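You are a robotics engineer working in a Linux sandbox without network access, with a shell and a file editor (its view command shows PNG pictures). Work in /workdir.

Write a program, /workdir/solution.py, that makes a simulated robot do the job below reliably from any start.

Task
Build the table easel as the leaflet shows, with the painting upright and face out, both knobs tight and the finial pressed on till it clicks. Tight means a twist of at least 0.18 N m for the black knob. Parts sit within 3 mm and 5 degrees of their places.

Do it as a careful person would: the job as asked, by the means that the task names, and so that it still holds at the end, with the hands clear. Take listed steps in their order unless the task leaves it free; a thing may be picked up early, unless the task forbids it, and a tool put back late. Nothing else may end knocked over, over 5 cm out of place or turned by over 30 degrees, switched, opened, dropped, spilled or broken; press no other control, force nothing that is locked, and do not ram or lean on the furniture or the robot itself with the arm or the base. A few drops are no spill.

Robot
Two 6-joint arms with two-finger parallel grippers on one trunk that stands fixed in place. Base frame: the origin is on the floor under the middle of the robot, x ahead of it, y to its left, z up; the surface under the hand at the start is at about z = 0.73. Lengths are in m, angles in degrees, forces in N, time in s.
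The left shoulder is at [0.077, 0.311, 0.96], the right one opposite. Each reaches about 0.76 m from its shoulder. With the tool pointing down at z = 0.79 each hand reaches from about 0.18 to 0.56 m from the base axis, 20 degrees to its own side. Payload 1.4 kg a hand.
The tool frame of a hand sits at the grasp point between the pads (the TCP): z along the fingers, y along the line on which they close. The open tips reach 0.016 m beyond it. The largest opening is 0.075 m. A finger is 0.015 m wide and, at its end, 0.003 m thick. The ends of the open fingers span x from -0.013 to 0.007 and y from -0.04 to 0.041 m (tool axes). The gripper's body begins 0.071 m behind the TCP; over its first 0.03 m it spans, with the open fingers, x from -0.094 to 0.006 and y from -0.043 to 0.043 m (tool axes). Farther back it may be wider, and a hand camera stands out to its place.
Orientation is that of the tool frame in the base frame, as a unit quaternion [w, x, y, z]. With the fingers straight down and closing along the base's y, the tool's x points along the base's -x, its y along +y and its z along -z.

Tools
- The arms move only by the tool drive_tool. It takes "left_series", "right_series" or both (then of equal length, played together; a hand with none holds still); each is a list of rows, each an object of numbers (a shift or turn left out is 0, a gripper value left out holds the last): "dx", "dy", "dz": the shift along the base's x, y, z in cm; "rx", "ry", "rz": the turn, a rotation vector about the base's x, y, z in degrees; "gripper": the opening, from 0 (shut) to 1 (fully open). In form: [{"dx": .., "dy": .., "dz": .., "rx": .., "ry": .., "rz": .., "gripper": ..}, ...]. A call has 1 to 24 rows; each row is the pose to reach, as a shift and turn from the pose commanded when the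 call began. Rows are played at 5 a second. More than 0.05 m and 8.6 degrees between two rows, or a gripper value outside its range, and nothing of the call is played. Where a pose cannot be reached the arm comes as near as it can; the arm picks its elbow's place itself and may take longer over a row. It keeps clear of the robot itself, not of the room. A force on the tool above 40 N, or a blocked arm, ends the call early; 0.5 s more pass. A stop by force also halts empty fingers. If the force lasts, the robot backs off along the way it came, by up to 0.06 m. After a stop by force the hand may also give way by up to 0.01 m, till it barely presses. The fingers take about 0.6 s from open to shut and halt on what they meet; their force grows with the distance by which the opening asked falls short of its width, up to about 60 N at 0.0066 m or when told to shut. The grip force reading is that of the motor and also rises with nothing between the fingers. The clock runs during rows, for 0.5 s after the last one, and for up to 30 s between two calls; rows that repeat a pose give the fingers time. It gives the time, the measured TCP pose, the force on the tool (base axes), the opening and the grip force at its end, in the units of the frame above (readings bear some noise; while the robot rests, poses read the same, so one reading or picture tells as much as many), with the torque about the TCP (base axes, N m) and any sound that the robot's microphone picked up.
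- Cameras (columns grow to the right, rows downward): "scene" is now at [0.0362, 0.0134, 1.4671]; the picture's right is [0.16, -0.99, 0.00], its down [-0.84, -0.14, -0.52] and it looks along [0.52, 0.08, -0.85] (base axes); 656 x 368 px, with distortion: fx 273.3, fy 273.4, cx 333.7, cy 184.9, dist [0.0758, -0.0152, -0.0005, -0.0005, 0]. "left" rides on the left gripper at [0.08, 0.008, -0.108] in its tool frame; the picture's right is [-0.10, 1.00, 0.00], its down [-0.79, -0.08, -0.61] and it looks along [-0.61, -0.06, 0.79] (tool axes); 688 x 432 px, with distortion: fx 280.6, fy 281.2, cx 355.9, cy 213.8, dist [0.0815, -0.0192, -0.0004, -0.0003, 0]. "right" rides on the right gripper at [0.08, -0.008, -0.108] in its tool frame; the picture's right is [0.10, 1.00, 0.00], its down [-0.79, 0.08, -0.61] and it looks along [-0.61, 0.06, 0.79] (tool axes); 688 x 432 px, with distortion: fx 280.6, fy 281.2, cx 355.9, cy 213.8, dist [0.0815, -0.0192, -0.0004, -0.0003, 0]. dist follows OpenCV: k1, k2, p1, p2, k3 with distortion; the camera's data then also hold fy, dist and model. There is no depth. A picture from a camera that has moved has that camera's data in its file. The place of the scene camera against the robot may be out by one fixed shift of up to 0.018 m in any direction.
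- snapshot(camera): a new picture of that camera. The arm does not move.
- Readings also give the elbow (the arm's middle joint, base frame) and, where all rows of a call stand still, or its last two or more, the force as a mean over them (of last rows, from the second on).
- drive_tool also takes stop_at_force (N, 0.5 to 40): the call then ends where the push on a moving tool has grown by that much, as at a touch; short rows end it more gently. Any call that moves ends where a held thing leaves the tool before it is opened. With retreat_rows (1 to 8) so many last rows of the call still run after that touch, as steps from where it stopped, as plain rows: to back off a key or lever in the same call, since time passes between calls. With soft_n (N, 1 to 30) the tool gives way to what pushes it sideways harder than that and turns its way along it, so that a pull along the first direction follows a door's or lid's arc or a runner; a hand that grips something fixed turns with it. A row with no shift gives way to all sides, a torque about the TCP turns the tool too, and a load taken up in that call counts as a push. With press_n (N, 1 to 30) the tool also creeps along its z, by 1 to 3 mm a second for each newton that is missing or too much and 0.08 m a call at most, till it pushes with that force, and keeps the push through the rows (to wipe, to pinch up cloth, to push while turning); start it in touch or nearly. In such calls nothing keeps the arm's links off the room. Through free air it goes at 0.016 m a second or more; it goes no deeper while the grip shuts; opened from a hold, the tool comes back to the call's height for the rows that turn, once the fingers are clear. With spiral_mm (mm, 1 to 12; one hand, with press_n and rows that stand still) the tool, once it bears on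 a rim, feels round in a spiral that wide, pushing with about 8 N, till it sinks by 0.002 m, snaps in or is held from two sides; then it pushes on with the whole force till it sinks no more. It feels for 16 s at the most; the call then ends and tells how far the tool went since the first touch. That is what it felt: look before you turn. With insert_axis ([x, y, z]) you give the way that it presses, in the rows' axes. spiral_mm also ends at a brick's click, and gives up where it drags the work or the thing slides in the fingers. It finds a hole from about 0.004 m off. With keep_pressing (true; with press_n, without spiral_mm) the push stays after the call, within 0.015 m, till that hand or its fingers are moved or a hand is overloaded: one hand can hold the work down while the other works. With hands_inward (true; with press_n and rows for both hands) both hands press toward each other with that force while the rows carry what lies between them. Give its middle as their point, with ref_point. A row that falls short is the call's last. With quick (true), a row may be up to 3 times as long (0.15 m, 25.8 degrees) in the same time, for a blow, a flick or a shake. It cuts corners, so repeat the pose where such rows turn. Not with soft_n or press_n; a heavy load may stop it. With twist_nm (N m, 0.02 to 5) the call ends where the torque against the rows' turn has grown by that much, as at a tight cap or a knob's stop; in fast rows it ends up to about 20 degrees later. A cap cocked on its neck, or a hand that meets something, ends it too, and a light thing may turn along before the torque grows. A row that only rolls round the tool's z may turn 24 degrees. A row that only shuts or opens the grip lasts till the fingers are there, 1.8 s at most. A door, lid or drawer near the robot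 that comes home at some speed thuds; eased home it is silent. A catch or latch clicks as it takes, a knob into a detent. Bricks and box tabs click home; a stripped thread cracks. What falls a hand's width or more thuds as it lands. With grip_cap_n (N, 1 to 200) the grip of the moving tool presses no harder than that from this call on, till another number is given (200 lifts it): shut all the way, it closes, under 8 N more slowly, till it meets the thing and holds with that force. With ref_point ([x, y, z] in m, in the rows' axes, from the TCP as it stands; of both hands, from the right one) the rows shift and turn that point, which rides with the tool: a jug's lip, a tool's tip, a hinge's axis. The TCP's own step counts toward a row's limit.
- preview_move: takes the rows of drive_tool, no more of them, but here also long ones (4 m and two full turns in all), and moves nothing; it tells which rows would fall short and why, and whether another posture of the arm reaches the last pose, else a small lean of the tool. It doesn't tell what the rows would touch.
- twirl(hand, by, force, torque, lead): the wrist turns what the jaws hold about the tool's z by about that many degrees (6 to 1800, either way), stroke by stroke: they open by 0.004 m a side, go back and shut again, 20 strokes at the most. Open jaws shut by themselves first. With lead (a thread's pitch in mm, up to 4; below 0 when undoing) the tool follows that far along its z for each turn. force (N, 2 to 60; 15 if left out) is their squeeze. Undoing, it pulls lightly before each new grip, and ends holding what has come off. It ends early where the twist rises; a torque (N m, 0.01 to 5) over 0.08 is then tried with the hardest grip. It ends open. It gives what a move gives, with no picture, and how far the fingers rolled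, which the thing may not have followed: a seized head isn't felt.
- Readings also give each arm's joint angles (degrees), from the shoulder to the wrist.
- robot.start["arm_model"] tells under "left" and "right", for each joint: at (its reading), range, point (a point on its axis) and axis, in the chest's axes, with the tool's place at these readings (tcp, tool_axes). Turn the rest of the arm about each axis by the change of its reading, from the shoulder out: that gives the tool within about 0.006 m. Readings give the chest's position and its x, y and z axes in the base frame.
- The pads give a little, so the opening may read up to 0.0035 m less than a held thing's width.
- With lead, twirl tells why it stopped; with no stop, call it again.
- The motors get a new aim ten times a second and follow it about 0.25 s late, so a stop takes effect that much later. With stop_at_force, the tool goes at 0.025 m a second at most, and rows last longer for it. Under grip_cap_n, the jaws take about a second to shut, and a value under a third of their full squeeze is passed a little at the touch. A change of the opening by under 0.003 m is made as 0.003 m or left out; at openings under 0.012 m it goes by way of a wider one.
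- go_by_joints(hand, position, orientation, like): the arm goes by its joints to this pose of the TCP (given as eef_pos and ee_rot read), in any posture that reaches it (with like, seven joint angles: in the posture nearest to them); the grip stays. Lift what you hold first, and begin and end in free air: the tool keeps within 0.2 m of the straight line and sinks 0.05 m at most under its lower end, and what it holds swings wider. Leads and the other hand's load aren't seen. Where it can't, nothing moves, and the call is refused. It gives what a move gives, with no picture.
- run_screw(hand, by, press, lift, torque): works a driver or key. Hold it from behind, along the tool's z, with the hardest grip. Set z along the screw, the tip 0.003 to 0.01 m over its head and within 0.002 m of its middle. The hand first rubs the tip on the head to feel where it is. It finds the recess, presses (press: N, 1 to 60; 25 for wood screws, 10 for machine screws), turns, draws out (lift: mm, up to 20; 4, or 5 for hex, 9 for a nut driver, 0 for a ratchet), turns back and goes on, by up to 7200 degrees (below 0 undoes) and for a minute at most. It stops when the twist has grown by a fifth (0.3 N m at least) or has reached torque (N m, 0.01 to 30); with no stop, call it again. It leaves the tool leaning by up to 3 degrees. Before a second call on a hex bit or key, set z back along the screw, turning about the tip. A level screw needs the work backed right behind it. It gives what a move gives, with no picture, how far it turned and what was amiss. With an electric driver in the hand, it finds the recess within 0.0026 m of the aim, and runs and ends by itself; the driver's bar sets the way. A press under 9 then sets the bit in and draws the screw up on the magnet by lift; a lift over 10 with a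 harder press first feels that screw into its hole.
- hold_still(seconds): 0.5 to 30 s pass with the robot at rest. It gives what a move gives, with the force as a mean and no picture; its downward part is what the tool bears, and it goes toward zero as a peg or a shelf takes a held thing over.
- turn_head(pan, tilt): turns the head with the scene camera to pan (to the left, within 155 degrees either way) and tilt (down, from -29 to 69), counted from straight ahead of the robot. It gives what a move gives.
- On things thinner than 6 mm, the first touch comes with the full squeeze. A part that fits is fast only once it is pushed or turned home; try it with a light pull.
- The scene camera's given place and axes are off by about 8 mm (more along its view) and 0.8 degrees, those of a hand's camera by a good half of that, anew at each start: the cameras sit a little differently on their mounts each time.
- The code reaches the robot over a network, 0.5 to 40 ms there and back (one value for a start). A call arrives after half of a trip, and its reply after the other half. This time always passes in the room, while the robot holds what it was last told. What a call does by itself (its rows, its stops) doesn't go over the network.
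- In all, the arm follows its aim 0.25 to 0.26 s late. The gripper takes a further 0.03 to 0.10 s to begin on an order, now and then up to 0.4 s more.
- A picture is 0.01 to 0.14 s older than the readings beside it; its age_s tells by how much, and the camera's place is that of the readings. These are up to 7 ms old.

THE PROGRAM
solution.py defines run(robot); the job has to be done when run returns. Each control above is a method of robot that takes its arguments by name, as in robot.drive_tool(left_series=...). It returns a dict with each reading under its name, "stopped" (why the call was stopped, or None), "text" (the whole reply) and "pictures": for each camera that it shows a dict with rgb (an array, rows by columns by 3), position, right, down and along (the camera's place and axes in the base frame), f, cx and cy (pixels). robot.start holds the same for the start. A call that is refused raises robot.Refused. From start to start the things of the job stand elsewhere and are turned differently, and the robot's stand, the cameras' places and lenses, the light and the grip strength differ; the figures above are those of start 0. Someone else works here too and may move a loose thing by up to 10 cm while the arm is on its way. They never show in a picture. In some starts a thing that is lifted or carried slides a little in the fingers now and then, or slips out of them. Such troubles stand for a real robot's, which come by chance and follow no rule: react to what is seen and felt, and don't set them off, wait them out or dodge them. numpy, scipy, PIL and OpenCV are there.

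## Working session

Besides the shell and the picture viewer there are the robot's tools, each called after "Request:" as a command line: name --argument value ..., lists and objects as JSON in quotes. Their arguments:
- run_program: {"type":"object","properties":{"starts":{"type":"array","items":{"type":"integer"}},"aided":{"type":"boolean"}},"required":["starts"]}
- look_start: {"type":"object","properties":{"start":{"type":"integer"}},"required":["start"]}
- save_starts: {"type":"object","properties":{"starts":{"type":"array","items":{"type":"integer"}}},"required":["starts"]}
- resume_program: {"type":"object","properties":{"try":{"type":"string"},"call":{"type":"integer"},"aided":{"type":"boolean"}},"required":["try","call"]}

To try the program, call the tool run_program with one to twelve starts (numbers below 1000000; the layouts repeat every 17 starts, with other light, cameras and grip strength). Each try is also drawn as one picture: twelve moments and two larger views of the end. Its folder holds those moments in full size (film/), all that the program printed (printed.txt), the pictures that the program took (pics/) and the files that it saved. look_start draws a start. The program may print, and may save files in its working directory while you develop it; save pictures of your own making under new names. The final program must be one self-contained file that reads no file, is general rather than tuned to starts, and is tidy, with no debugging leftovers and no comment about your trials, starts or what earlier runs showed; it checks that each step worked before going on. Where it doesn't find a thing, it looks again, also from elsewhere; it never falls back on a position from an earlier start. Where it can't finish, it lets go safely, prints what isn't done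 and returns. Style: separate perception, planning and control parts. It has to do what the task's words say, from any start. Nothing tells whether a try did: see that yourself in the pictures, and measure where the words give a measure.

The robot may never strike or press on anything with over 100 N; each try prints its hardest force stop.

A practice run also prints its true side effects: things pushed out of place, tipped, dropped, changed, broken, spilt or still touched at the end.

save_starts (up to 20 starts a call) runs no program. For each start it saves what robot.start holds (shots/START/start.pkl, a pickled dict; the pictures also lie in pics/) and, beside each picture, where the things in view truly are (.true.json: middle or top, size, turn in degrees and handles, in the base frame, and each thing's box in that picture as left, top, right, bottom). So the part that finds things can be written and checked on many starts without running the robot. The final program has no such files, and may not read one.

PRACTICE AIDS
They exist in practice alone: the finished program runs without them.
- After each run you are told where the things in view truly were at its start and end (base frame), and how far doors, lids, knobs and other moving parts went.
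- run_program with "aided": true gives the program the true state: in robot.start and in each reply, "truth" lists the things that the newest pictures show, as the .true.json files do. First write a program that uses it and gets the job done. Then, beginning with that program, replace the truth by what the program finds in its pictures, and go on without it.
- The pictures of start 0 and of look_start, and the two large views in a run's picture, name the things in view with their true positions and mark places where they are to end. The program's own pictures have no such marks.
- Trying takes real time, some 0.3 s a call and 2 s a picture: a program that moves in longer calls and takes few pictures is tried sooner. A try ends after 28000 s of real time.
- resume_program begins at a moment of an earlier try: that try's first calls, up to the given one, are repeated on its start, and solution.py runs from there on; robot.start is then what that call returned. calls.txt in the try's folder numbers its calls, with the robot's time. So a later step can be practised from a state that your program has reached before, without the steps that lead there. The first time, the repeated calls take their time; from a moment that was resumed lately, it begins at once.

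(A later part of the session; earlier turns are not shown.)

```bash
cd /workdir/dev; cat src/a_geometry.py src/b_shapes.py src/c1_parts.py
```

```text
import functools
import itertools
import math
from dataclasses import dataclass, field

import cv2
import numpy as np
from scipy.linalg import block_diag
from scipy.spatial import ConvexHull, cKDTree
from scipy.spatial.transform import Rotation

# ======================================================================
# Geometry: poses are 4 x 4 matrices, lengths in m, angles in radians
# ======================================================================

MM = 0.001
DEG = math.pi / 180
X, Y, Z = np.eye(3)


def unit(v):
    v = np.asarray(v, float)
    return v / np.maximum(np.linalg.norm(v, axis=-1, keepdims=True), 1e-12)


def pose(R=None, p=(0, 0, 0)):
    T = np.eye(4)
    if R is not None:
        T[:3, :3] = R
    T[:3, 3] = p
    return T


def shift(x=0.0, y=0.0, z=0.0):
    return pose(None, (x, y, z))


def turn(rotvec):
    return pose(cv2.Rodrigues(np.asarray(rotvec, float))[0])


def turn_x(a):
    c, s = math.cos(a), math.sin(a)
    return np.array([[1, 0, 0, 0], [0, c, -s, 0], [0, s, c, 0], [0, 0, 0, 1]])


def turn_y(a):
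    c, s = math.cos(a), math.sin(a)
    return np.array([[c, 0, s, 0], [0, 1, 0, 0], [-s, 0, c, 0], [0, 0, 0, 1]])


def turn_z(a):
    c, s = math.cos(a), math.sin(a)
    return np.array([[c, -s, 0, 0], [s, c, 0, 0], [0, 0, 1, 0], [0, 0, 0, 1]])


def inverse(T):
    return pose(T[:3, :3].T, -T[:3, :3].T @ T[:3, 3])


def apply(T, points):
    return np.asarray(points, float) @ T[:3, :3].T + T[:3, 3]


def transform_each(T, points):
    return np.einsum("nij,nj->ni", T[:, :3, :3], points) + T[:, :3, 3]


def rotvec(T):
    return Rotation.from_matrix(T[:3, :3]).as_rotvec()


def nudge(delta):
    """The pose of a small step: three shifts, then a rotation vector."""
    T = turn(delta[3:6])
    T[:3, 3] = delta[:3]
    return T


def step_between(A, B):
    """The step, in A's own axes, that leads from pose A to pose B."""
    D = inverse(A) @ B
    return np.r_[D[:3, 3], rotvec(D)]


def blend(A, B, t):
    return A @ nudge(step_between(A, B) * t)


def skew(v):
    return np.array([[0, -v[2], v[1]], [v[2], 0, -v[0]], [-v[1], v[0], 0]])


def adjoint(T):
    """Maps a step in T's own axes to the same motion in the outer axes."""
    R = T[:3, :3]
    A = np.zeros((6, 6))
    A[:3, :3] = A[3:, 3:] = R
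    A[:3, 3:] = skew(T[:3, 3]) @ R
    return A


def frame(z, x_hint, p=(0, 0, 0)):
    """The pose with this z axis whose x axis is nearest to x_hint."""
    z = unit(z)
    y = unit(np.cross(z, x_hint))
    return pose(np.c_[np.cross(y, z), y, z], p)


def angle_between(a, b):
    return math.acos(min(1.0, max(-1.0, float(unit(a) @ unit(b)))))


def heading(T):
    return math.atan2(T[1, 0], T[0, 0])


def wrap(a):
    return (a + math.pi) % (2 * math.pi) - math.pi


def from_quaternion(q, p):
    return pose(Rotation.from_quat([q[1], q[2], q[3], q[0]]).as_matrix(), p)


# ======================================================================
# Shapes: the edges that a camera sees, and the convex solids that hide them
# ======================================================================

COLOURS = ("beech", "birch", "walnut", "brass", "black", "canvas", "sky", "field", "table", "other")


def rectangle(width, depth, z, x=0.0, y=0.0):
    return np.array([[x + i * width / 2, y + j * depth / 2, z]
                     for i, j in ((1, -1), (1, 1), (-1, 1), (-1, -1))]) * MM


def circle(diameter, z, x=0.0, y=0.0, sides=24):
    a = np.arange(sides) * 2 * math.pi / sides
    r = diameter / 2 * (1 + (math.pi / sides) ** 2 / 3)
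    return np.c_[x + r * np.cos(a), y + r * np.sin(a), np.full(sides, z)] * MM


def hull_planes(points):
    planes = ConvexHull(points).equations
    return planes[np.unique(planes.round(5), axis=0, return_index=True)[1]]


@dataclass(eq=False)
class Solid:
    """A convex piece: its corners, the planes that bound it, and those of its holes."""
    corners: np.ndarray
    planes: np.ndarray
    holes: list


class Shape:
    """A part's model. Its pieces are given as stacks of rings, in mm."""

    def __init__(self):
        self.start, self.end = np.zeros((0, 3)), np.zeros((0, 3))
        self.face_a, self.face_b = np.zeros((0, 3)), np.zeros((0, 3))
        self.sharp, self.line = np.zeros(0, bool), np.zeros(0, int)
        self.trust = np.zeros(0)
        self.solids = []
        self.corners, self.middle, self.radius = np.zeros((0, 3)), np.zeros(3), 0.0
        self.skin, self.skin_normal, self.skin_colour = np.zeros((0, 3)), np.zeros((0, 3)), np.zeros(0, int)

    def _edges(self, start, end, face_a, face_b, sharp, trust, one_line):
        n = len(start)
        first = self.line.max() + 1 if len(self.line) else 0
        self.start, self.end = np.r_[self.start, start], np.r_[self.end, end]
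        self.face_a = np.r_[self.face_a, np.broadcast_to(face_a, (n, 3))]
        self.face_b = np.r_[self.face_b, np.broadcast_to(face_b, (n, 3))]
        self.sharp = np.r_[self.sharp, np.broadcast_to(sharp, n)]
        self.trust = np.r_[self.trust, np.broadcast_to(trust, n)]
        self.line = np.r_[self.line, first + (np.arange(n) * 4 // n if one_line else np.arange(n))]

    @staticmethod
    def _sides(lower, upper):
        return unit(np.cross(np.roll(lower + upper, -1, 0) - lower - upper, upper - lower))

    def _cover(self, points, colour, count=360):
        """Strews points of one colour evenly over a convex piece."""
        hull = ConvexHull(points)
        a, b, c = points[hull.simplices].transpose(1, 0, 2)
        area = np.cumsum(np.linalg.norm(np.cross(b - a, c - a), axis=1))
        k = np.arange(count)
        facet = np.searchsorted(area, (k + 0.5) / count * area[-1])
        u, v = np.sqrt(k * 0.7549 % 1)[:, None], (k * 0.5698 % 1)[:, None]
        self.skin = np.r_[self.skin, (1 - u) * a[facet] + u * (1 - v) * b[facet] + u * v * c[facet]]
        self.skin_normal = np.r_[self.skin_normal, hull.equations[facet, :3]]
        self.skin_colour = np.r_[self.skin_colour, np.full(count, COLOURS.index(colour))]

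    def paint(self, colour, low, high):
        """Gives the skin within a box (mm) another colour, or none."""
        inside = np.all((self.skin >= np.multiply(low, MM)) & (self.skin <= np.multiply(high, MM)), axis=1)
        self.skin_colour[inside] = COLOURS.index(colour) if colour else -1
        return self

    def body(self, rings, colour=None, at=np.eye(4), ends=(1, 1), trust=1.0):
        """A convex piece; `ends` tells how far to trust its two end rims."""
        rings = [apply(at, r) for r in rings]
        is_round = len(rings[0]) > 4
        sides = [self._sides(a, b) for a, b in zip(rings, rings[1:])]
        for a, b, n in zip(rings, rings[1:], sides):
            self._edges(a, b, np.roll(n, 1, 0), n, not is_round, trust, is_round)
        faces = [-at[:3, 2]] + sides + [at[:3, 2]]
        rims = [ends[0]] + [1] * (len(rings) - 2) + [ends[1]]
        for ring, a, b, rim in zip(rings, faces, faces[1:], rims):
            if np.any(rim):
                crease = np.sum(a * b * np.ones_like(ring), axis=1) < math.cos(50 * DEG)
                self._edges(ring, np.roll(ring, -1, 0), a, b, crease, np.multiply(rim, trust), is_round)
        points = np.concatenate([r[::2] if is_round else r for r in rings])
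        self.solids.append(Solid(points, hull_planes(points), []))
        self.corners = np.r_[self.corners, points]
        self.middle = (self.corners.min(0) + self.corners.max(0)) / 2
        self.radius = np.linalg.norm(self.corners - self.middle, axis=1).max()
        if colour:
            self._cover(points, colour)
        return self

    def hole(self, lower, upper, at=np.eye(4), open_ends=(True, True)):
        """A hole through the last piece."""
        lower, upper = apply(at, lower), apply(at, upper)
        wall = -self._sides(lower, upper)
        for ring, out, is_open in zip((lower, upper), (-at[:3, 2], at[:3, 2]), open_ends):
            if is_open:
                self._edges(ring, np.roll(ring, -1, 0), wall, out, True, 1.0, len(ring) > 4)
        every = 2 if len(lower) > 4 else 1
        planes = hull_planes(np.r_[lower[::every], upper[::every]])
        self.solids[-1].holes.append(planes)
        self.skin_colour[np.all(self.skin @ planes[:, :3].T + planes[:, 3] < MM, axis=1)] = -1
        return self

    def mark(self, ring, trust=1.0):
        """A flat outline on an upward face."""
        self._edges(ring, np.roll(ring, -1, 0), Z, Z, True, trust, False)
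        return self

    def block(self, width, depth, z0, z1, x=0.0, y=0.0, **options):
        return self.body([rectangle(width, depth, z, x, y) for z in (z0, z1)], **options)

    def lathe(self, profile, **options):
        return self.body([circle(d, z) for z, d in profile], **options)

    def slot(self, width, depth, z0, z1, x=0.0, **options):
        return self.hole(rectangle(width, depth, z0, x), rectangle(width, depth, z1, x), **options)

    def bore(self, diameter, z0, z1, x=0.0, **options):
        return self.hole(circle(diameter, z0, x), circle(diameter, z1, x), **options)

    def balls(self):
        """Balls (x, y, z, radius) that roughly fill the shape."""
        balls = []
        for solid in self.solids:
            low, high = solid.corners.min(0), solid.corners.max(0)
            radius = (high - low).min() / 2
            counts = np.ceil((high - low - 2 * radius) / max(1.5 * radius, 12 * MM) - 1e-6).astype(int) + 1
            axes = [np.linspace(a + radius, b - radius, n) for a, b, n in zip(low, high, counts)]
            balls += [(*centre, radius) for centre in itertools.product(*axes)]
        return np.array(balls)

    def hides(self, eye, points):
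        """Which of the points (own axes) lie behind this shape, seen from the eye."""
        rays = points - eye
        reach = np.linalg.norm(rays, axis=1)
        hidden = np.zeros(len(points), bool)

        def span(planes, rays, enter, leave):
            slope = rays @ planes[:, :3].T
            slope[np.abs(slope) < 1e-12] = 1e-12
            t = -(planes[:, :3] @ eye + planes[:, 3]) / slope
            return (np.maximum(enter, np.where(slope < 0, t, -np.inf).max(1)),
                    np.minimum(leave, np.where(slope > 0, t, np.inf).min(1)))

        for solid in self.solids:
            enter, leave = span(solid.planes, rays, 0.0, 1.0)
            inside = leave - enter
            hit = np.flatnonzero(inside > 0)
            for hole in solid.holes if len(hit) else ():
                a, b = span(hole, rays[hit], enter[hit], leave[hit])
                inside[hit] -= np.maximum(b - a, 0)
            hidden |= inside * reach > 0.6 * MM
        return hidden


# ======================================================================
# The easel's parts: their shapes, how they rest, and where to grip them
# ======================================================================

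TABLE_Z = 0.73
PITCH = 66
# The frame of the easel in that of its base: on top of the beam, z along the bars, -y to the front.
EASEL = shift(0, 7.4 * MM, 47.3 * MM) @ turn_x(-10 * DEG)


def at_mm(x=0.0, y=0.0, z=0.0):
    return shift(x * MM, y * MM, z * MM)


@dataclass(eq=False)
class Kind:
    """What is known of one kind of part. Each grip is (middle in mm, closing axis, width in mm, cost)."""
    name: str
    shape: Shape
    rests: list = field(default_factory=lambda: [np.eye(4)])
    twins: list = field(default_factory=lambda: [np.eye(4)])
    is_round: bool = False
    grips: list = field(default_factory=list)
    mass: float = 0.0

    def __post_init__(self):
        self.balls = self.shape.balls()
        self.rests = [self.set_down(rest) for rest in self.rests]

    def set_down(self, T):
        """That attitude, with the middle over the origin and the lowest point at z = 0."""
        middle = apply(T, self.shape.middle)
        return shift(-middle[0], -middle[1], -apply(T, self.shape.corners)[:, 2].min()) @ T

    def alike(self, step=15 * DEG):
        """The motions that leave the part looking as it did."""
        spins = [turn_z(a) for a in np.arange(0, 2 * math.pi - 1e-6, step)] if self.is_round else [np.eye(4)]
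        return np.array([twin @ spin for twin in self.twins for spin in spins])


def make_base():
    shape = Shape().block(200, 170, 0, 13.6, colour="walnut", ends=(0.3, 0.5), trust=0.6)
    shape.mark(rectangle(100.4, 14.3, 13.9, 0, -66)).paint(None, (-53, -76, 10), (53, -56, 15))
    shape.paint("brass", (-48, -72, 10), (48, -60, 15))
    shape.block(188, 42, -42, 0, colour="beech", at=EASEL, ends=(0, 1))
    for x, width in ((-PITCH, 22.4), (0, 26.3), (PITCH, 22.4)):
        shape.slot(width, 16.3, -20, 0, x, at=EASEL, open_ends=(False, True))
    grips = [(apply(EASEL, (x * MM, 0, -13 * MM)) / MM, EASEL[:3, 1], 42, abs(x) / 25) for x in range(-40, 41, 20)]
    return Kind("base", shape, grips=grips, mass=0.45)


def make_bar(name, width, length, tip_diameter, total):
    shape = Shape().body([rectangle(width - 3, 12.8, 0), rectangle(width, 15.8, 3), rectangle(width, 15.8, length - 6.7),
                          rectangle(width - 6.1, 10, length)], "beech")
    if name == "upright":
        shape.bore(10.3, -7.9, 7.9, at=at_mm(z=54) @ turn_x(90 * DEG))
    shape.lathe([(length, tip_diameter), (total - 1.2, tip_diameter), (total, tip_diameter - 2.4)], ends=(0, 1))
    grips = [((0, 0, z), axis, across, abs(z - 105) / 50)
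             for z in range(75, 181, 15) for axis, across in ((X, width), (Y, 16))]
    return Kind(name, shape,
                rests=[turn_x(90 * DEG), turn_y(90 * DEG)], twins=[np.eye(4), turn_z(math.pi)], grips=grips, mass=0.06)


def make_peg():
    shape = Shape().lathe([(-24, 6.6), (-22.5, 9.6), (22.5, 9.6), (24, 6.6)], colour="walnut")
    grips = [((0, 0, z), X, 9.7, cost) for z, cost in ((-21, 0.4), (-18, 0), (-14, 0), (0, 0))]
    return Kind("peg", shape, rests=[turn_x(90 * DEG)],
                twins=[np.eye(4), turn_x(math.pi)], is_round=True, grips=grips)


def make_ledge():
    shape = Shape().block(188, 50, 0, 13.8, y=-8, colour="beech", ends=(1, [1, 1, 1, 0]))
    for x, width in ((-PITCH, 23.2), (0, 27.2), (PITCH, 23.2)):
        shape.slot(width, 17.2, 0, 13.8, x)
    shape.block(188, 6, 13.8, 20.5, y=-30, ends=(0, 1), trust=0.6)
    grips = [((x, -8, 8), Y, 50, abs(x) / 40) for x in range(-60, 61, 20)]
    grips += [((x, -28, 10.3), Z, 20.6, 0.3 + abs(x) / 40) for x in range(-60, 61, 30)]
    grips += [((x, 6, 7), Z, 14, 0.8) for x in (-33, 33)]
    return Kind("ledge", shape,
                rests=[np.eye(4), turn_x(171 * DEG), turn_x(90 * DEG), turn_x(-90 * DEG)], grips=grips, mass=0.08)


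def make_painting():
    shape = Shape().block(170, 15.7, 0, 110, colour="canvas", ends=(0.3, 1))
    shape.paint(None, (-86, -9, -1), (86, -7.5, 111))
    shape.paint("sky", (-86, -9, 80), (30, -7.5, 108)).paint("field", (-86, -9, 2), (86, -7.5, 32))
    grips = [((x, 0, 99), Y, 16, abs(x) / 50) for x in range(-70, 71, 14)]
    grips += [((x, 0, z), Y, 16, 2.0) for x in (-74, 74) for z in (30, 55, 80)]
    grips += [((x, 0, 11), Y, 16, 2.0) for x in (-40, 0, 40)]
    return Kind("painting", shape,
                rests=[np.eye(4), turn_x(-90 * DEG), turn_x(90 * DEG)], grips=grips, mass=0.06)


def make_holder():
    shape = Shape().block(47.8, 49.8, 0, 13.8, y=-8, colour="walnut", ends=([1, 1, 1, 0], 1)).slot(27.2, 17.2, 0, 13.8)
    shape.block(47.5, 5.8, -5.8, 0, y=-30, ends=(1, 0), trust=0.6)
    grips = [((0, y, 7), X, 48, abs(y + 8) / 30) for y in (-22, -8, 6)]
    grips += [((x, -8, 7), Y, 50, abs(x) / 30) for x in (-12, 0, 12)]
    return Kind("holder", shape,
                rests=[turn_y(math.pi), turn_x(-8 * DEG), turn_x(90 * DEG), turn_y(90 * DEG), turn_y(-90 * DEG)],
                grips=grips, mass=0.02)


def make_rail():
    shape = Shape().block(172, 31.9, -6.9, 6.9, colour="beech").slot(27.2, 17.2, -6.9, 6.9)
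    shape.bore(7.3, -6.9, 6.9, PITCH).bore(7.3, -6.9, 6.9, -PITCH)
    grips = [((x, 0, 0), Y, 32, x / 40) for x in (0, 20, 40, 60)] + [((x, 0, 0), Z, 14, 1.0) for x in (33,)]
    return Kind("rail", shape, rests=[np.eye(4), turn_x(90 * DEG)],
                twins=[np.eye(4), turn_z(math.pi), turn_x(math.pi), turn_y(math.pi)], grips=grips, mass=0.05)


def make_collar():
    shape = Shape().lathe([(-4.5, 19.9), (4.5, 19.9)], colour="brass").bore(6.7, -4.5, 4.5)
    return Kind("collar", shape, rests=[np.eye(4), turn_x(90 * DEG)],
                twins=[np.eye(4), turn_x(math.pi)], is_round=True,
                grips=[((0, 0, 0), X, 20, 0), ((0, 0, 0), Z, 9, 1.0)], mass=0.02)


def make_knob():
    shape = Shape().lathe([(0, 27.7), (14, 27.7), (15.5, 24.7)], colour="black")
    return Kind("knob", shape, rests=[np.eye(4), turn_x(math.pi), turn_x(90 * DEG)],
                is_round=True, grips=[((0, 0, 8), X, 28, 0), ((0, 0, 8), Z, 16, 1.0)], mass=0.01)


def make_finial():
    shape = Shape().lathe([(0, 18), (11.6, 18), (13.9, 13.9)], colour="walnut", ends=(1, 0))
    shape.lathe([(13.9, 13.9), (22, 23.4), (27.2, 23.4), (30.6, 19.7), (36.8, 4.3)], colour="walnut", ends=(0, 1))
    return Kind("finial", shape, rests=[turn_x(82 * DEG), np.eye(4)],
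                is_round=True, grips=[((0, 0, 24.5), X, 23.6, 0), ((0, 0, 6), X, 18, 0.2)], mass=0.01)


def make_tray():
    shape = Shape().block(300, 290, 0, 5.9, colour="birch", ends=(0.3, 1))
    for y in (-35, 35):
        shape.block(300, 9.8, 5.9, 14, y=y, ends=(0, 1), trust=0.4)
    return Kind("tray", shape, twins=[np.eye(4), turn_z(math.pi)])


def make_board():
    """The fittings board, with the pegs' cradles at -y and the painting's blocks at +x."""
    shape = Shape().block(280, 290, 0, 5.8, colour="birch", ends=(0.3, 1))
    for x, side in itertools.product((-100, -50), (-7, 7)):
        shape.block(3, 20, 5.8, 19, x + side, -100, trust=0)
    for y, side in itertools.product((-45, 45), (-12, 12)):
        shape.block(6, 20, 5.8, 34, 100 + side, y, trust=0)
    return Kind("board", shape)


KINDS = {kind.name: kind for kind in (
    make_base(), make_bar("upright", 22, 219, 5.8, 250), make_bar("mast", 26, 241, 8, 252), make_peg(), make_ledge(),
    make_painting(), make_holder(), make_rail(), make_collar(), make_knob(), make_finial(), make_tray(), make_board())}
HOW_MANY = {name: 2 if name in ("upright", "peg", "collar", "knob") else 1 for name in KINDS}
```

```bash
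cd /workdir/dev; cat src/c2_robot.py src/d_edges.py
```

```text
# ======================================================================
# The robot's body: kinematics (for one posture or an array of them) and shapes
# ======================================================================

SIDE = {"left": 1.0, "right": -1.0}
HANDS = tuple(SIDE)
OTHER = {"left": "right", "right": "left"}
JOINT_LOW = np.array([-148, -88, 2, -88, 2, -118]) * DEG
JOINT_HIGH = np.array([173, 118, 175, 88, 178, 118]) * DEG
TOOL_OFFSET = np.array([0.044, 0, 0.1663])
FULL_OPENING = 0.075
CAMERA_MOUNT = {
    hand: frame((-0.6093, -0.06 * s, 0.7907), (-0.0972 * s, 0.9952, 0), (0.0797, 0.0082 * s, -0.107))
    for hand, s in SIDE.items()}


def joint_axes(hand):
    s = SIDE[hand]
    return np.array([-s * Z, Y, Y, Y, -s * X, -s * Z])


def link_frames(hand, q):
    """The poses of the six links and of the tool: ... x 7 x 4 x 4."""
    q = np.asarray(q, float) - (0, 0, 0, 0, math.pi / 2, 0)
    origins = ((0.06, 0.3 * SIDE[hand], 0.96), (0.02, 0, 0), (0, 0, 0.264), (-0.06, 0, 0.245), (0, 0, 0.074), (0, 0, 0))
    frames, T = [], np.eye(4)
    for j, (origin, axis) in enumerate(zip(origins, joint_axes(hand))):
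        K = np.zeros((4, 4))
        K[:3, :3] = skew(axis)
        angle = q[..., j, None, None]
        T = T @ (pose(None, origin) + np.sin(angle) * K + (1 - np.cos(angle)) * (K @ K))
        frames.append(T)
    return np.stack(frames + [T @ pose(None, TOOL_OFFSET)], -3)


def tool_at(hand, q):
    return link_frames(hand, q)[..., 6, :, :]


def joints_for(hand, T):
    """The joint angles that put the tool at T; NaN where it is out of reach."""
    s, R = SIDE[hand], T[..., :3, :3]
    wrist = T[..., :3, 3] - R @ TOOL_OFFSET - (0.06, 0.3 * s, 0.96)
    swing = np.arctan2(wrist[..., 1], wrist[..., 0])
    cos, sin = np.cos(swing)[..., None], np.sin(swing)[..., None]
    ahead, aside = cos * R[..., 0, :] + sin * R[..., 1, :], cos * R[..., 1, :] - sin * R[..., 0, :]
    pitch = (np.arctan2(ahead[..., 2], R[..., 2, 2]) + math.pi / 3) % (2 * math.pi) - math.pi / 3
    r = np.hypot(wrist[..., 0], wrist[..., 1]) - 0.02 - 0.074 * np.sin(pitch)
    z = wrist[..., 2] - 0.074 * np.cos(pitch)
    upper, lower = 0.264, math.hypot(0.06, 0.245)
    c = (r * r + z * z - upper ** 2 - lower ** 2) / (2 * upper * lower)
    bend = np.arccos(np.where(np.abs(c) <= 1, c, np.nan))
    shoulder = np.arctan2(r, z) - np.arctan2(lower * np.sin(bend), upper + lower * c)
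    elbow = bend + math.atan2(0.06, 0.245)
    return np.stack([-s * swing, shoulder, elbow, pitch - shoulder - elbow,
                     math.pi / 2 + s * np.arcsin(np.clip(aside[..., 2], -1, 1)),
                     -s * np.arctan2(aside[..., 0], aside[..., 1])], -1)


def joint_room(q):
    """How far the nearest joint is from its limit, a stretched elbow or a folded wrist."""
    low = JOINT_LOW + np.array([0, 0, 26, 0, 8, 0]) * DEG
    high = JOINT_HIGH - np.array([0, 0, 12, 0, 8, 0]) * DEG
    return np.nan_to_num(np.minimum(q - low, high - q).min(-1), nan=-1.0)


def world_axes(hand, frames):
    return np.einsum("...jab,jb->...ja", frames[..., :6, :3, :3], joint_axes(hand))


def jacobian(hand, q):
    """The tool's step, in its own axes, for a turn of each joint: 6 x 6."""
    frames = link_frames(hand, q)
    axes, R = world_axes(hand, frames), frames[6, :3, :3]
    return np.c_[np.cross(axes, frames[6, :3, 3] - frames[:6, :3, 3]) @ R, axes @ R].T


def gravity_torques(hand, q, load=0.0):
    """The torque that the weight of the arm and its load puts on each joint."""
    frames = link_frames(hand, q)
    axes, torques = world_axes(hand, frames), 0.0
    for link, middle, mass in ((1, (0, 0, 0.132), 1.5), (2, (-0.044, 0, 0.161), 1.46), (3, (0, 0, 0.074), 0.4),
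                               (6, (-0.035, 0, -0.1), 0.65), (6, (0, 0, 0.01), load)):
        lever = (frames[..., link, :3, :] @ np.r_[middle, 1])[..., None, :] - frames[..., :6, :3, 3]
        torques = torques - 9.81 * mass * np.cross(axes, lever)[..., 2] * (np.arange(6) <= link)
    return torques


# A finger's cross-sections: z, the span in x, and the span in y from the pad outward (mm).
FINGER = np.array([(-60.5, -80, 7.2, 2.95, 26.6), (-32.5, -49, 6.0, 2.16, 16.45),
                   (-10.5, -29.2, 5.9, 0.72, 7.36), (16.2, -6, 5.9, 0.0, 2.75)])


def make_finger(side):
    rings = [rectangle(x1 - x0, y1 - y0, z, (x0 + x1) / 2, side * (y0 + y1) / 2) for z, x0, x1, y0, y1 in FINGER]
    shape = Shape()
    for k in range(3):
        shape.body(rings[k:k + 2], ends=(0, int(k == 2)))
    x, _, z = (shape.start + shape.end).T / 2 / MM
    outward = (side * shape.face_a[:, 1] > 0.5) | (side * shape.face_b[:, 1] > 0.5)
    shape.trust[(z < -33) | ((x < -5) & (z < 10) & outward)] = 0
    return shape.block(104, 27, -75, -54, -44, side * 15, trust=0)


def make_link_shapes():
    """Rough shapes of the links, enough to tell what they hide: (link, shape) pairs."""
    hand = Shape().block(106, 90, -92, -63, -44).block(58, 58, -165, -92, -44).block(24, 30, -110, -92, -84)
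    wrist = Shape().block(130, 66, -33, 33, -30)
    return [(6, hand), (4, wrist), (3, Shape().block(84, 70, -40, 50, -8)),
            (2, Shape().block(66, 66, 0, 245, -56)), (1, Shape().block(80, 90, -40, 305))]


FINGER_SHAPES = {side: make_finger(side) for side in (1, -1)}
LINK_SHAPES = make_link_shapes()
CAMERA_SHAPE = Shape().block(104, 12, -126, -113, 32).block(34, 32, -132, -102, 86)


def finger_balls():
    """Balls (x, y, z, radius) that fill the finger on the +y side, with its pad at y = 0."""
    balls, z = [], 14.8
    while z > -58:
        x0, x1, y0, y1 = (np.interp(z, FINGER[:, 0], FINGER[:, k]) for k in range(1, 5))
        r = (y1 - y0) / 2
        for x in np.linspace(x0 + 1.2 * r, x1 - 0.9 * r, math.ceil((x1 - x0) / max(2 * r, 4.5))):
            balls.append((x, y0 + r, z, r))
        z -= max(1.5 * r, 4.0)
    balls += [(x, y, -61, 8) for x in (-89, -76, 0) for y in (9, 20)]
    return np.array(balls) * MM


FINGER_BALLS = finger_balls()
BODY_BALLS = MM * np.array(
    [(x, y, -78, 14) for x in np.linspace(-84, -5, 5) for y in (-31, -10, 10, 31)]
    + [(-84, 0, -98, 14)] + [(-44, 0, z, 29) for z in (-105, -125, -145)]
    + [(x, 0, -119, 8) for x in (-5, 10, 25, 40, 55, 68)] + [(85, y, -115, 15) for y in (-6, 6)])
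LINK_BALLS = [(link, MM * np.array(balls)) for link, balls in (
    (4, [(0, 0, 0, 38), (-40, 0, 0, 38), (-72, 0, 0, 38)]),
    (3, [(0, 0, 0, 46), (-35, 0, 36, 34)]),
    (2, [(-58, 0, z, 36) for z in (60, 105, 150, 195)]),
    (1, [(0, 0, z, 48) for z in (90, 150, 210)] + [(0, 0, 264, 62)]))]


def hand_balls(*openings):
    """Balls that fill the hand, with the fingers at each of the openings."""
    fingers = [(FINGER_BALLS + (0, opening / 2, 0, 0)) * (1, side, 1, 1) for opening in openings for side in (1, -1)]
    return np.concatenate(fingers + [BODY_BALLS])


def place_balls(T, balls):
    """Balls (m x 4) moved by one pose or many: ... x m x 4."""
    centres = balls[:, :3] @ np.swapaxes(T[..., :3, :3], -1, -2) + T[..., None, :3, 3]
    return np.concatenate([centres, np.broadcast_to(balls[:, 3:], centres.shape[:-1] + (1,))], -1)


def arm_balls(frames, in_hand):
    return np.concatenate([place_balls(frames[..., 6, :, :], in_hand)]
                          + [place_balls(frames[..., link, :, :], balls) for link, balls in LINK_BALLS], -2)


def arm_shapes(frames, opening):
    """The (shape, pose) pairs of one arm, the two fingers first and the camera last."""
    fingers = [(FINGER_SHAPES[side], frames[6] @ shift(y=side * opening / 2)) for side in (1, -1)]
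    return fingers + [(shape, frames[link]) for link, shape in LINK_SHAPES] + [(CAMERA_SHAPE, frames[6])]


TRUNK = Shape().block(400, 900, 700, 885, -40).block(110, 110, 885, 1400).block(200, 200, 1380, 1560)
# ======================================================================
# Perception, part 1: pictures, and where a model's edges lie in them
# ======================================================================

class Picture:
    """One picture with its lens; all points here are in the camera's axes."""

    def __init__(self, data):
        self.rgb = np.asarray(data["rgb"])
        self.height, self.width = self.rgb.shape[:2]
        self.focal = np.array([data["f"], data.get("fy", data["f"])], float)
        self.centre = np.array([data["cx"], data["cy"]], float)
        self.dist = np.array(data.get("dist", np.zeros(5)), float)
        self.stated_pose = pose(
            Rotation.from_matrix(np.c_[data["right"], data["down"], data["along"]]).as_matrix(),
            data["position"])
        self.white = np.ones(3)
        self.blocked = np.zeros((self.height, self.width), bool)
        self._evidence = {}

    def project(self, points):
        depth = np.maximum(points[..., 2], 1e-3)
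        x, y = points[..., 0] / depth, points[..., 1] / depth
        k1, k2, p1, p2 = self.dist[:4]
        r2 = np.minimum(x * x + y * y, 3.0)
        gain = 1 + r2 * (k1 + k2 * r2)
        u = x * gain + 2 * p1 * x * y + p2 * (r2 + 2 * x * x)
        v = y * gain + 2 * p2 * x * y + p1 * (r2 + 2 * y * y)
        return np.stack([u, v], -1) * self.focal + self.centre

    def pixel_slopes(self, points):
        """How the pixels of the points change as the points move: n x 2 x 3."""
        here = self.project(points)
        return np.stack([(self.project(points + 1e-6 * e) - here) / 1e-6 for e in np.eye(3)], -1)

    def rays(self, pixels):
        lens = np.array([[self.focal[0], 0, self.centre[0]], [0, self.focal[1], self.centre[1]], [0, 0, 1]])
        flat = cv2.undistortPoints(np.asarray(pixels, float).reshape(-1, 1, 2), lens, self.dist)[:, 0]
        return unit(np.c_[flat, np.ones(len(flat))])

    def inside(self, pixels, margin=4):
        return ((pixels[..., 0] > margin) & (pixels[..., 0] < self.width - 1 - margin)
                & (pixels[..., 1] > margin) & (pixels[..., 1] < self.height - 1 - margin))

    @staticmethod
    def read(image, pixels):
        """The image's values at an n x m x 2 array of pixel positions."""
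        pixels = pixels.astype(np.float32)
        return cv2.remap(image, pixels[..., 0], pixels[..., 1], cv2.INTER_LINEAR,
                         borderMode=cv2.BORDER_REPLICATE)

    def slopes(self):
        """Relative changes of brightness and hue per pixel, along columns and rows."""
        light = cv2.GaussianBlur((self.rgb.astype(np.float32) / 255) ** EDGE_GAMMA, (0, 0), 0.6)
        colour = cv2.transform(light, np.array([[0.33, 0.5, 0.17], [0.9, -0.9, 0], [0.3, 0.3, -0.6]]))
        level = cv2.GaussianBlur(colour[..., 0], (0, 0), 4.0)[..., None] + 0.2 ** EDGE_GAMMA
        return [cv2.Scharr(colour, cv2.CV_32F, *d) / (32 * EDGE_GAMMA * level) for d in ((1, 0), (0, 1))]

    def edge_maps(self):
        """For each of some directions, how clearly (0 to 1) an edge with that normal crosses each pixel."""
        dx, dy = self.slopes
        xx, xy, yy = (cv2.GaussianBlur(np.einsum("ijk,ijk->ij", a, b), (0, 0), 0.7) for a, b in ((dx, dx), (dx, dy), (dy, dy)))
        maps = []
        for k in range(DIRECTIONS):
            c, s = math.cos(k * math.pi / DIRECTIONS), math.sin(k * math.pi / DIRECTIONS)
            across = np.maximum(c * c * xx + 2 * c * s * xy + s * s * yy, 0)
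            strength = np.maximum(np.sqrt(across) - 1.3 * np.sqrt(np.maximum(xx + yy - across, 0)), 0)
            maps.append(strength / (strength + 0.04))
        return maps

    def evidence(self, slack):
        """The edge maps, spread by `slack` pixels, and under them the colour maps: one array."""
        if slack not in self._evidence:
            size = 2 * slack + 1
            edges = [cv2.blur(cv2.dilate(m, np.ones((size, size))), (size, size)) if slack else m for m in self.edge_maps]
            maps = np.array(edges + [cv2.blur(m, (size, size)) for m in self.colour_maps])
            maps[:, [0, -1]] = maps[:, :, [0, -1]] = UNSEEN_EVIDENCE
            maps[:, self.blocked] = UNSEEN_EVIDENCE
            self._evidence[slack] = maps
        return self._evidence[slack]

    def score(self, pixels, layer, weight, slack):
        """The weighted evidence at each of k guesses for the pixels of n samples (k x n x 2)."""
        column = np.clip(pixels[..., 0] + 0.5, 0, self.width - 1).astype(np.int32)
        row = np.clip(pixels[..., 1] + 0.5, 0, self.height - 1).astype(np.int32)
        return self.evidence(slack).ravel().take((layer * self.height + row) * self.width + column) @ weight

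    def colour_agreement(self, skin):
        column, row = np.clip(skin.pixel.round().astype(int), 0, (self.width - 1, self.height - 1)).T
        return self.colour_maps[skin.colour, row, column]

    def silhouette(self, placed):
        """The pixels that some (shape, pose) pairs cover."""
        mask = np.zeros((self.height, self.width), np.uint8)
        for shape, T in placed:
            for solid in shape.solids:
                corners = apply(T, solid.corners)
                ahead = corners[corners[:, 2] > 0.02]
                between = (ahead[:, None] + np.linspace(0, 1, 7)[:, None, None, None] * (corners - ahead[:, None])).reshape(-1, 3)
                pixels = self.project(between[between[:, 2] > 0.02])
                if len(pixels):
                    cv2.fillConvexPoly(mask, cv2.convexHull(pixels.round().astype(np.int32)), 1)
        return mask

    def block(self, placed):
        self.blocked = cv2.dilate(self.silhouette(placed), np.ones((5, 5))) > 0
        self._evidence = {}

    def colour_maps(self):
        return colour_maps(self.rgb, self.white)


EDGE_GAMMA = 1.5
PROFILE_STEP = 0.5
DIRECTIONS = 8
UNSEEN_EVIDENCE = 0.2


def direction_of(normal):
    return np.round(np.arctan2(normal[..., 1], normal[..., 0]) / math.pi * DIRECTIONS).astype(int) % DIRECTIONS


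class Samples:
    """Points on the edges or the skin of some shapes, as parallel arrays."""

    def __init__(self, **columns):
        self.__dict__.update(columns)

    def __len__(self):
        return len(self.owner)

    def pick(self, which):
        return Samples(**{k: v[which] for k, v in self.__dict__.items()})


def outline(picture, shape, T, spacing):
    """Points along those edges of a shape (at T in the camera's axes) that face the camera."""
    eye = inverse(T)[:3, 3]
    view = unit(eye - (shape.start + shape.end) / 2)
    facing_a, facing_b = np.sum(shape.face_a * view, 1), np.sum(shape.face_b * view, 1)
    contour = (facing_a > 0) != (facing_b > 0)
    edges = np.flatnonzero((contour | (shape.sharp & (facing_a > 0))) & (shape.trust > 0))
    a, b = apply(T, shape.start[edges]), apply(T, shape.end[edges])
    length = np.linalg.norm(np.cross(unit(a), unit(b)), axis=1) * picture.focal[0]
    count = np.floor(length / spacing + (edges * 0.618) % 1).astype(int)
    edge = np.repeat(edges, count)
    along = (np.arange(len(edge)) - np.repeat(np.cumsum(count) - count, count) + 0.5) / np.repeat(count, count)
    run = shape.end[edge] - shape.start[edge]
    local = shape.start[edge] + run * along[:, None]
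    point = apply(T, local)
    pixel = picture.project(point)
    tangent = unit(picture.project(point + unit(run) @ T[:3, :3].T * 1e-4) - pixel)
    away = np.where((facing_a[edge] < facing_b[edge])[:, None], shape.face_a[edge], shape.face_b[edge])
    samples = Samples(edge=edge, along=along, local=local, point=point, pixel=pixel,
                          normal=np.c_[tangent[:, 1], -tangent[:, 0]], contour=contour[edge],
                          far_face=away @ T[:3, :3].T, line=shape.line[edge], trust=shape.trust[edge],
                          owner=np.zeros(len(edge), int))
    return samples.pick((point[:, 2] > 0.02) & picture.inside(pixel))


def skin_spots(picture, shape, T, most=70):
    """Points of known colour on those faces of a shape that face the camera."""
    point = apply(T, shape.skin)
    pixel = picture.project(point)
    facing = -np.sum(unit(point) * (shape.skin_normal @ T[:3, :3].T), 1)
    good = np.flatnonzero((facing > 0.25 + 0.5 * (np.arange(len(point)) * 0.382 % 1)) & (shape.skin_colour >= 0)
                          & (point[:, 2] > 0.02) & picture.inside(pixel))
    good = good[::max(1, math.ceil(len(good) / most))]
    return Samples(local=shape.skin[good], point=point[good], pixel=pixel[good], colour=shape.skin_colour[good],
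                   normal=np.tile([0.6, 0.8], (len(good), 1)), owner=np.zeros(len(good), int))


def unhidden(picture, placed, wanted, sampler):
    """The samples of the wanted ones among the placed (shape, pose in camera axes) pairs that nothing hides."""
    parts = [sampler(picture, *placed[index]) for index in wanted]
    samples = Samples(**{k: np.concatenate([p.__dict__[k] for p in parts]) for k in parts[0].__dict__})
    samples.owner = np.repeat(wanted, [len(p) for p in parts])
    seen = np.ones(len(samples), bool)
    rays = unit(samples.point)
    reach = np.linalg.norm(samples.point, axis=1)
    aside = np.c_[samples.normal, np.zeros(len(samples))] * (2.5 * samples.point[:, 2:] / picture.focal[0])
    for index, (shape, T) in enumerate(placed):
        middle = apply(T, shape.middle)
        ahead = np.clip(rays @ middle, 0, reach)
        near = seen & (np.linalg.norm(rays * ahead[:, None] - middle, axis=1) < shape.radius + 0.004)
        if not near.any():
            continue
        back = inverse(T)
        own, other = np.flatnonzero(near & (samples.owner == index)), np.flatnonzero(near & (samples.owner != index))
        nearer = (1 - 0.002 / reach[other])[:, None]
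        probes = [apply(back, (samples.point[other] + side * aside[other]) * nearer) for side in (-1, 1)]
        hidden = shape.hides(back[:3, 3], np.concatenate([samples.local[own]] + probes))
        seen[np.r_[own, other, other][hidden]] = False
    return samples.pick(seen)


def visible_edges(picture, placed, wanted, up, spacing=4.0):
    samples = unhidden(picture, placed, wanted, functools.partial(outline, spacing=spacing))
    samples.trust = samples.trust * np.where(samples.contour & (samples.far_face @ up < -0.8), 0.45, 1.0)
    samples.line = samples.line + 1000 * samples.owner
    return thin_out_crowded(samples, spacing)


def visible_skin(picture, placed, wanted, edges):
    samples = unhidden(picture, placed, wanted, skin_spots)
    if len(samples) and len(edges):
        samples = samples.pick(cKDTree(edges.pixel).query(samples.pixel)[0] > 1.6)
    return samples


def thin_out_crowded(samples, spacing):
    """Edges that run side by side blur into one: drop inner ones, trust contours less."""
    pairs = cKDTree(samples.pixel).query_pairs(math.hypot(3.0, spacing * 0.6), output_type="ndarray")
    i, j = pairs.T
    gap = np.abs(np.sum((samples.pixel[i] - samples.pixel[j]) * samples.normal[i], 1))
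    parallel = np.abs(np.sum(samples.normal[i] * samples.normal[j], 1)) > 0.94
    crowded = np.zeros(len(samples), bool)
    crowded[pairs[parallel & (gap < 3.0) & (gap > 0.5) & (samples.line[i] != samples.line[j])]] = True
    samples.trust = samples.trust * np.where(crowded, 0.5, 1.0)
    return samples.pick(~crowded | samples.contour)


def nearest_edges(picture, samples, scale):
    """Per sample the picture's best edge within about `scale` pixels along the normal: its offset and quality (0 to 1)."""
    offsets = np.arange(-2 * scale - 1, 2 * scale + 1.01, PROFILE_STEP)
    if not len(samples):
        return np.zeros(0), np.zeros(0)
    normal = samples.normal[:, None]
    tangent = normal[..., ::-1] * (-1, 1)
    middle = samples.pixel[:, None] + offsets[:, None] * normal
    dx, dy = (sum(picture.read(slope, middle + k * tangent) for k in (-1.3, 0, 1.3)) / 3 for slope in picture.slopes)
    across = np.linalg.norm(dx * normal[..., :1] + dy * normal[..., 1:], axis=2)
    lengthwise = np.linalg.norm(dx * tangent[..., :1] + dy * tangent[..., 1:], axis=2)
    strength = np.maximum(across - 0.7 * lengthwise, 0) * picture.inside(middle, 1)
    left, mid, right = strength[:, :-2], strength[:, 1:-1], strength[:, 2:]
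    fine = 0.5 * (left - right) / np.minimum(left - 2 * mid + right, -1e-9)
    where = offsets[1:-1] + np.clip(fine, -0.5, 0.5) * PROFILE_STEP
    crest = np.where((mid > left) & (mid >= right), mid, 0.0)
    quality = crest ** 2 / (crest ** 2 + 0.015 ** 2)
    best = np.arange(len(samples)), (quality * np.sqrt(crest) * np.exp(-0.5 * (where / scale) ** 2)).argmax(1)
    return where[best], quality[best]
```

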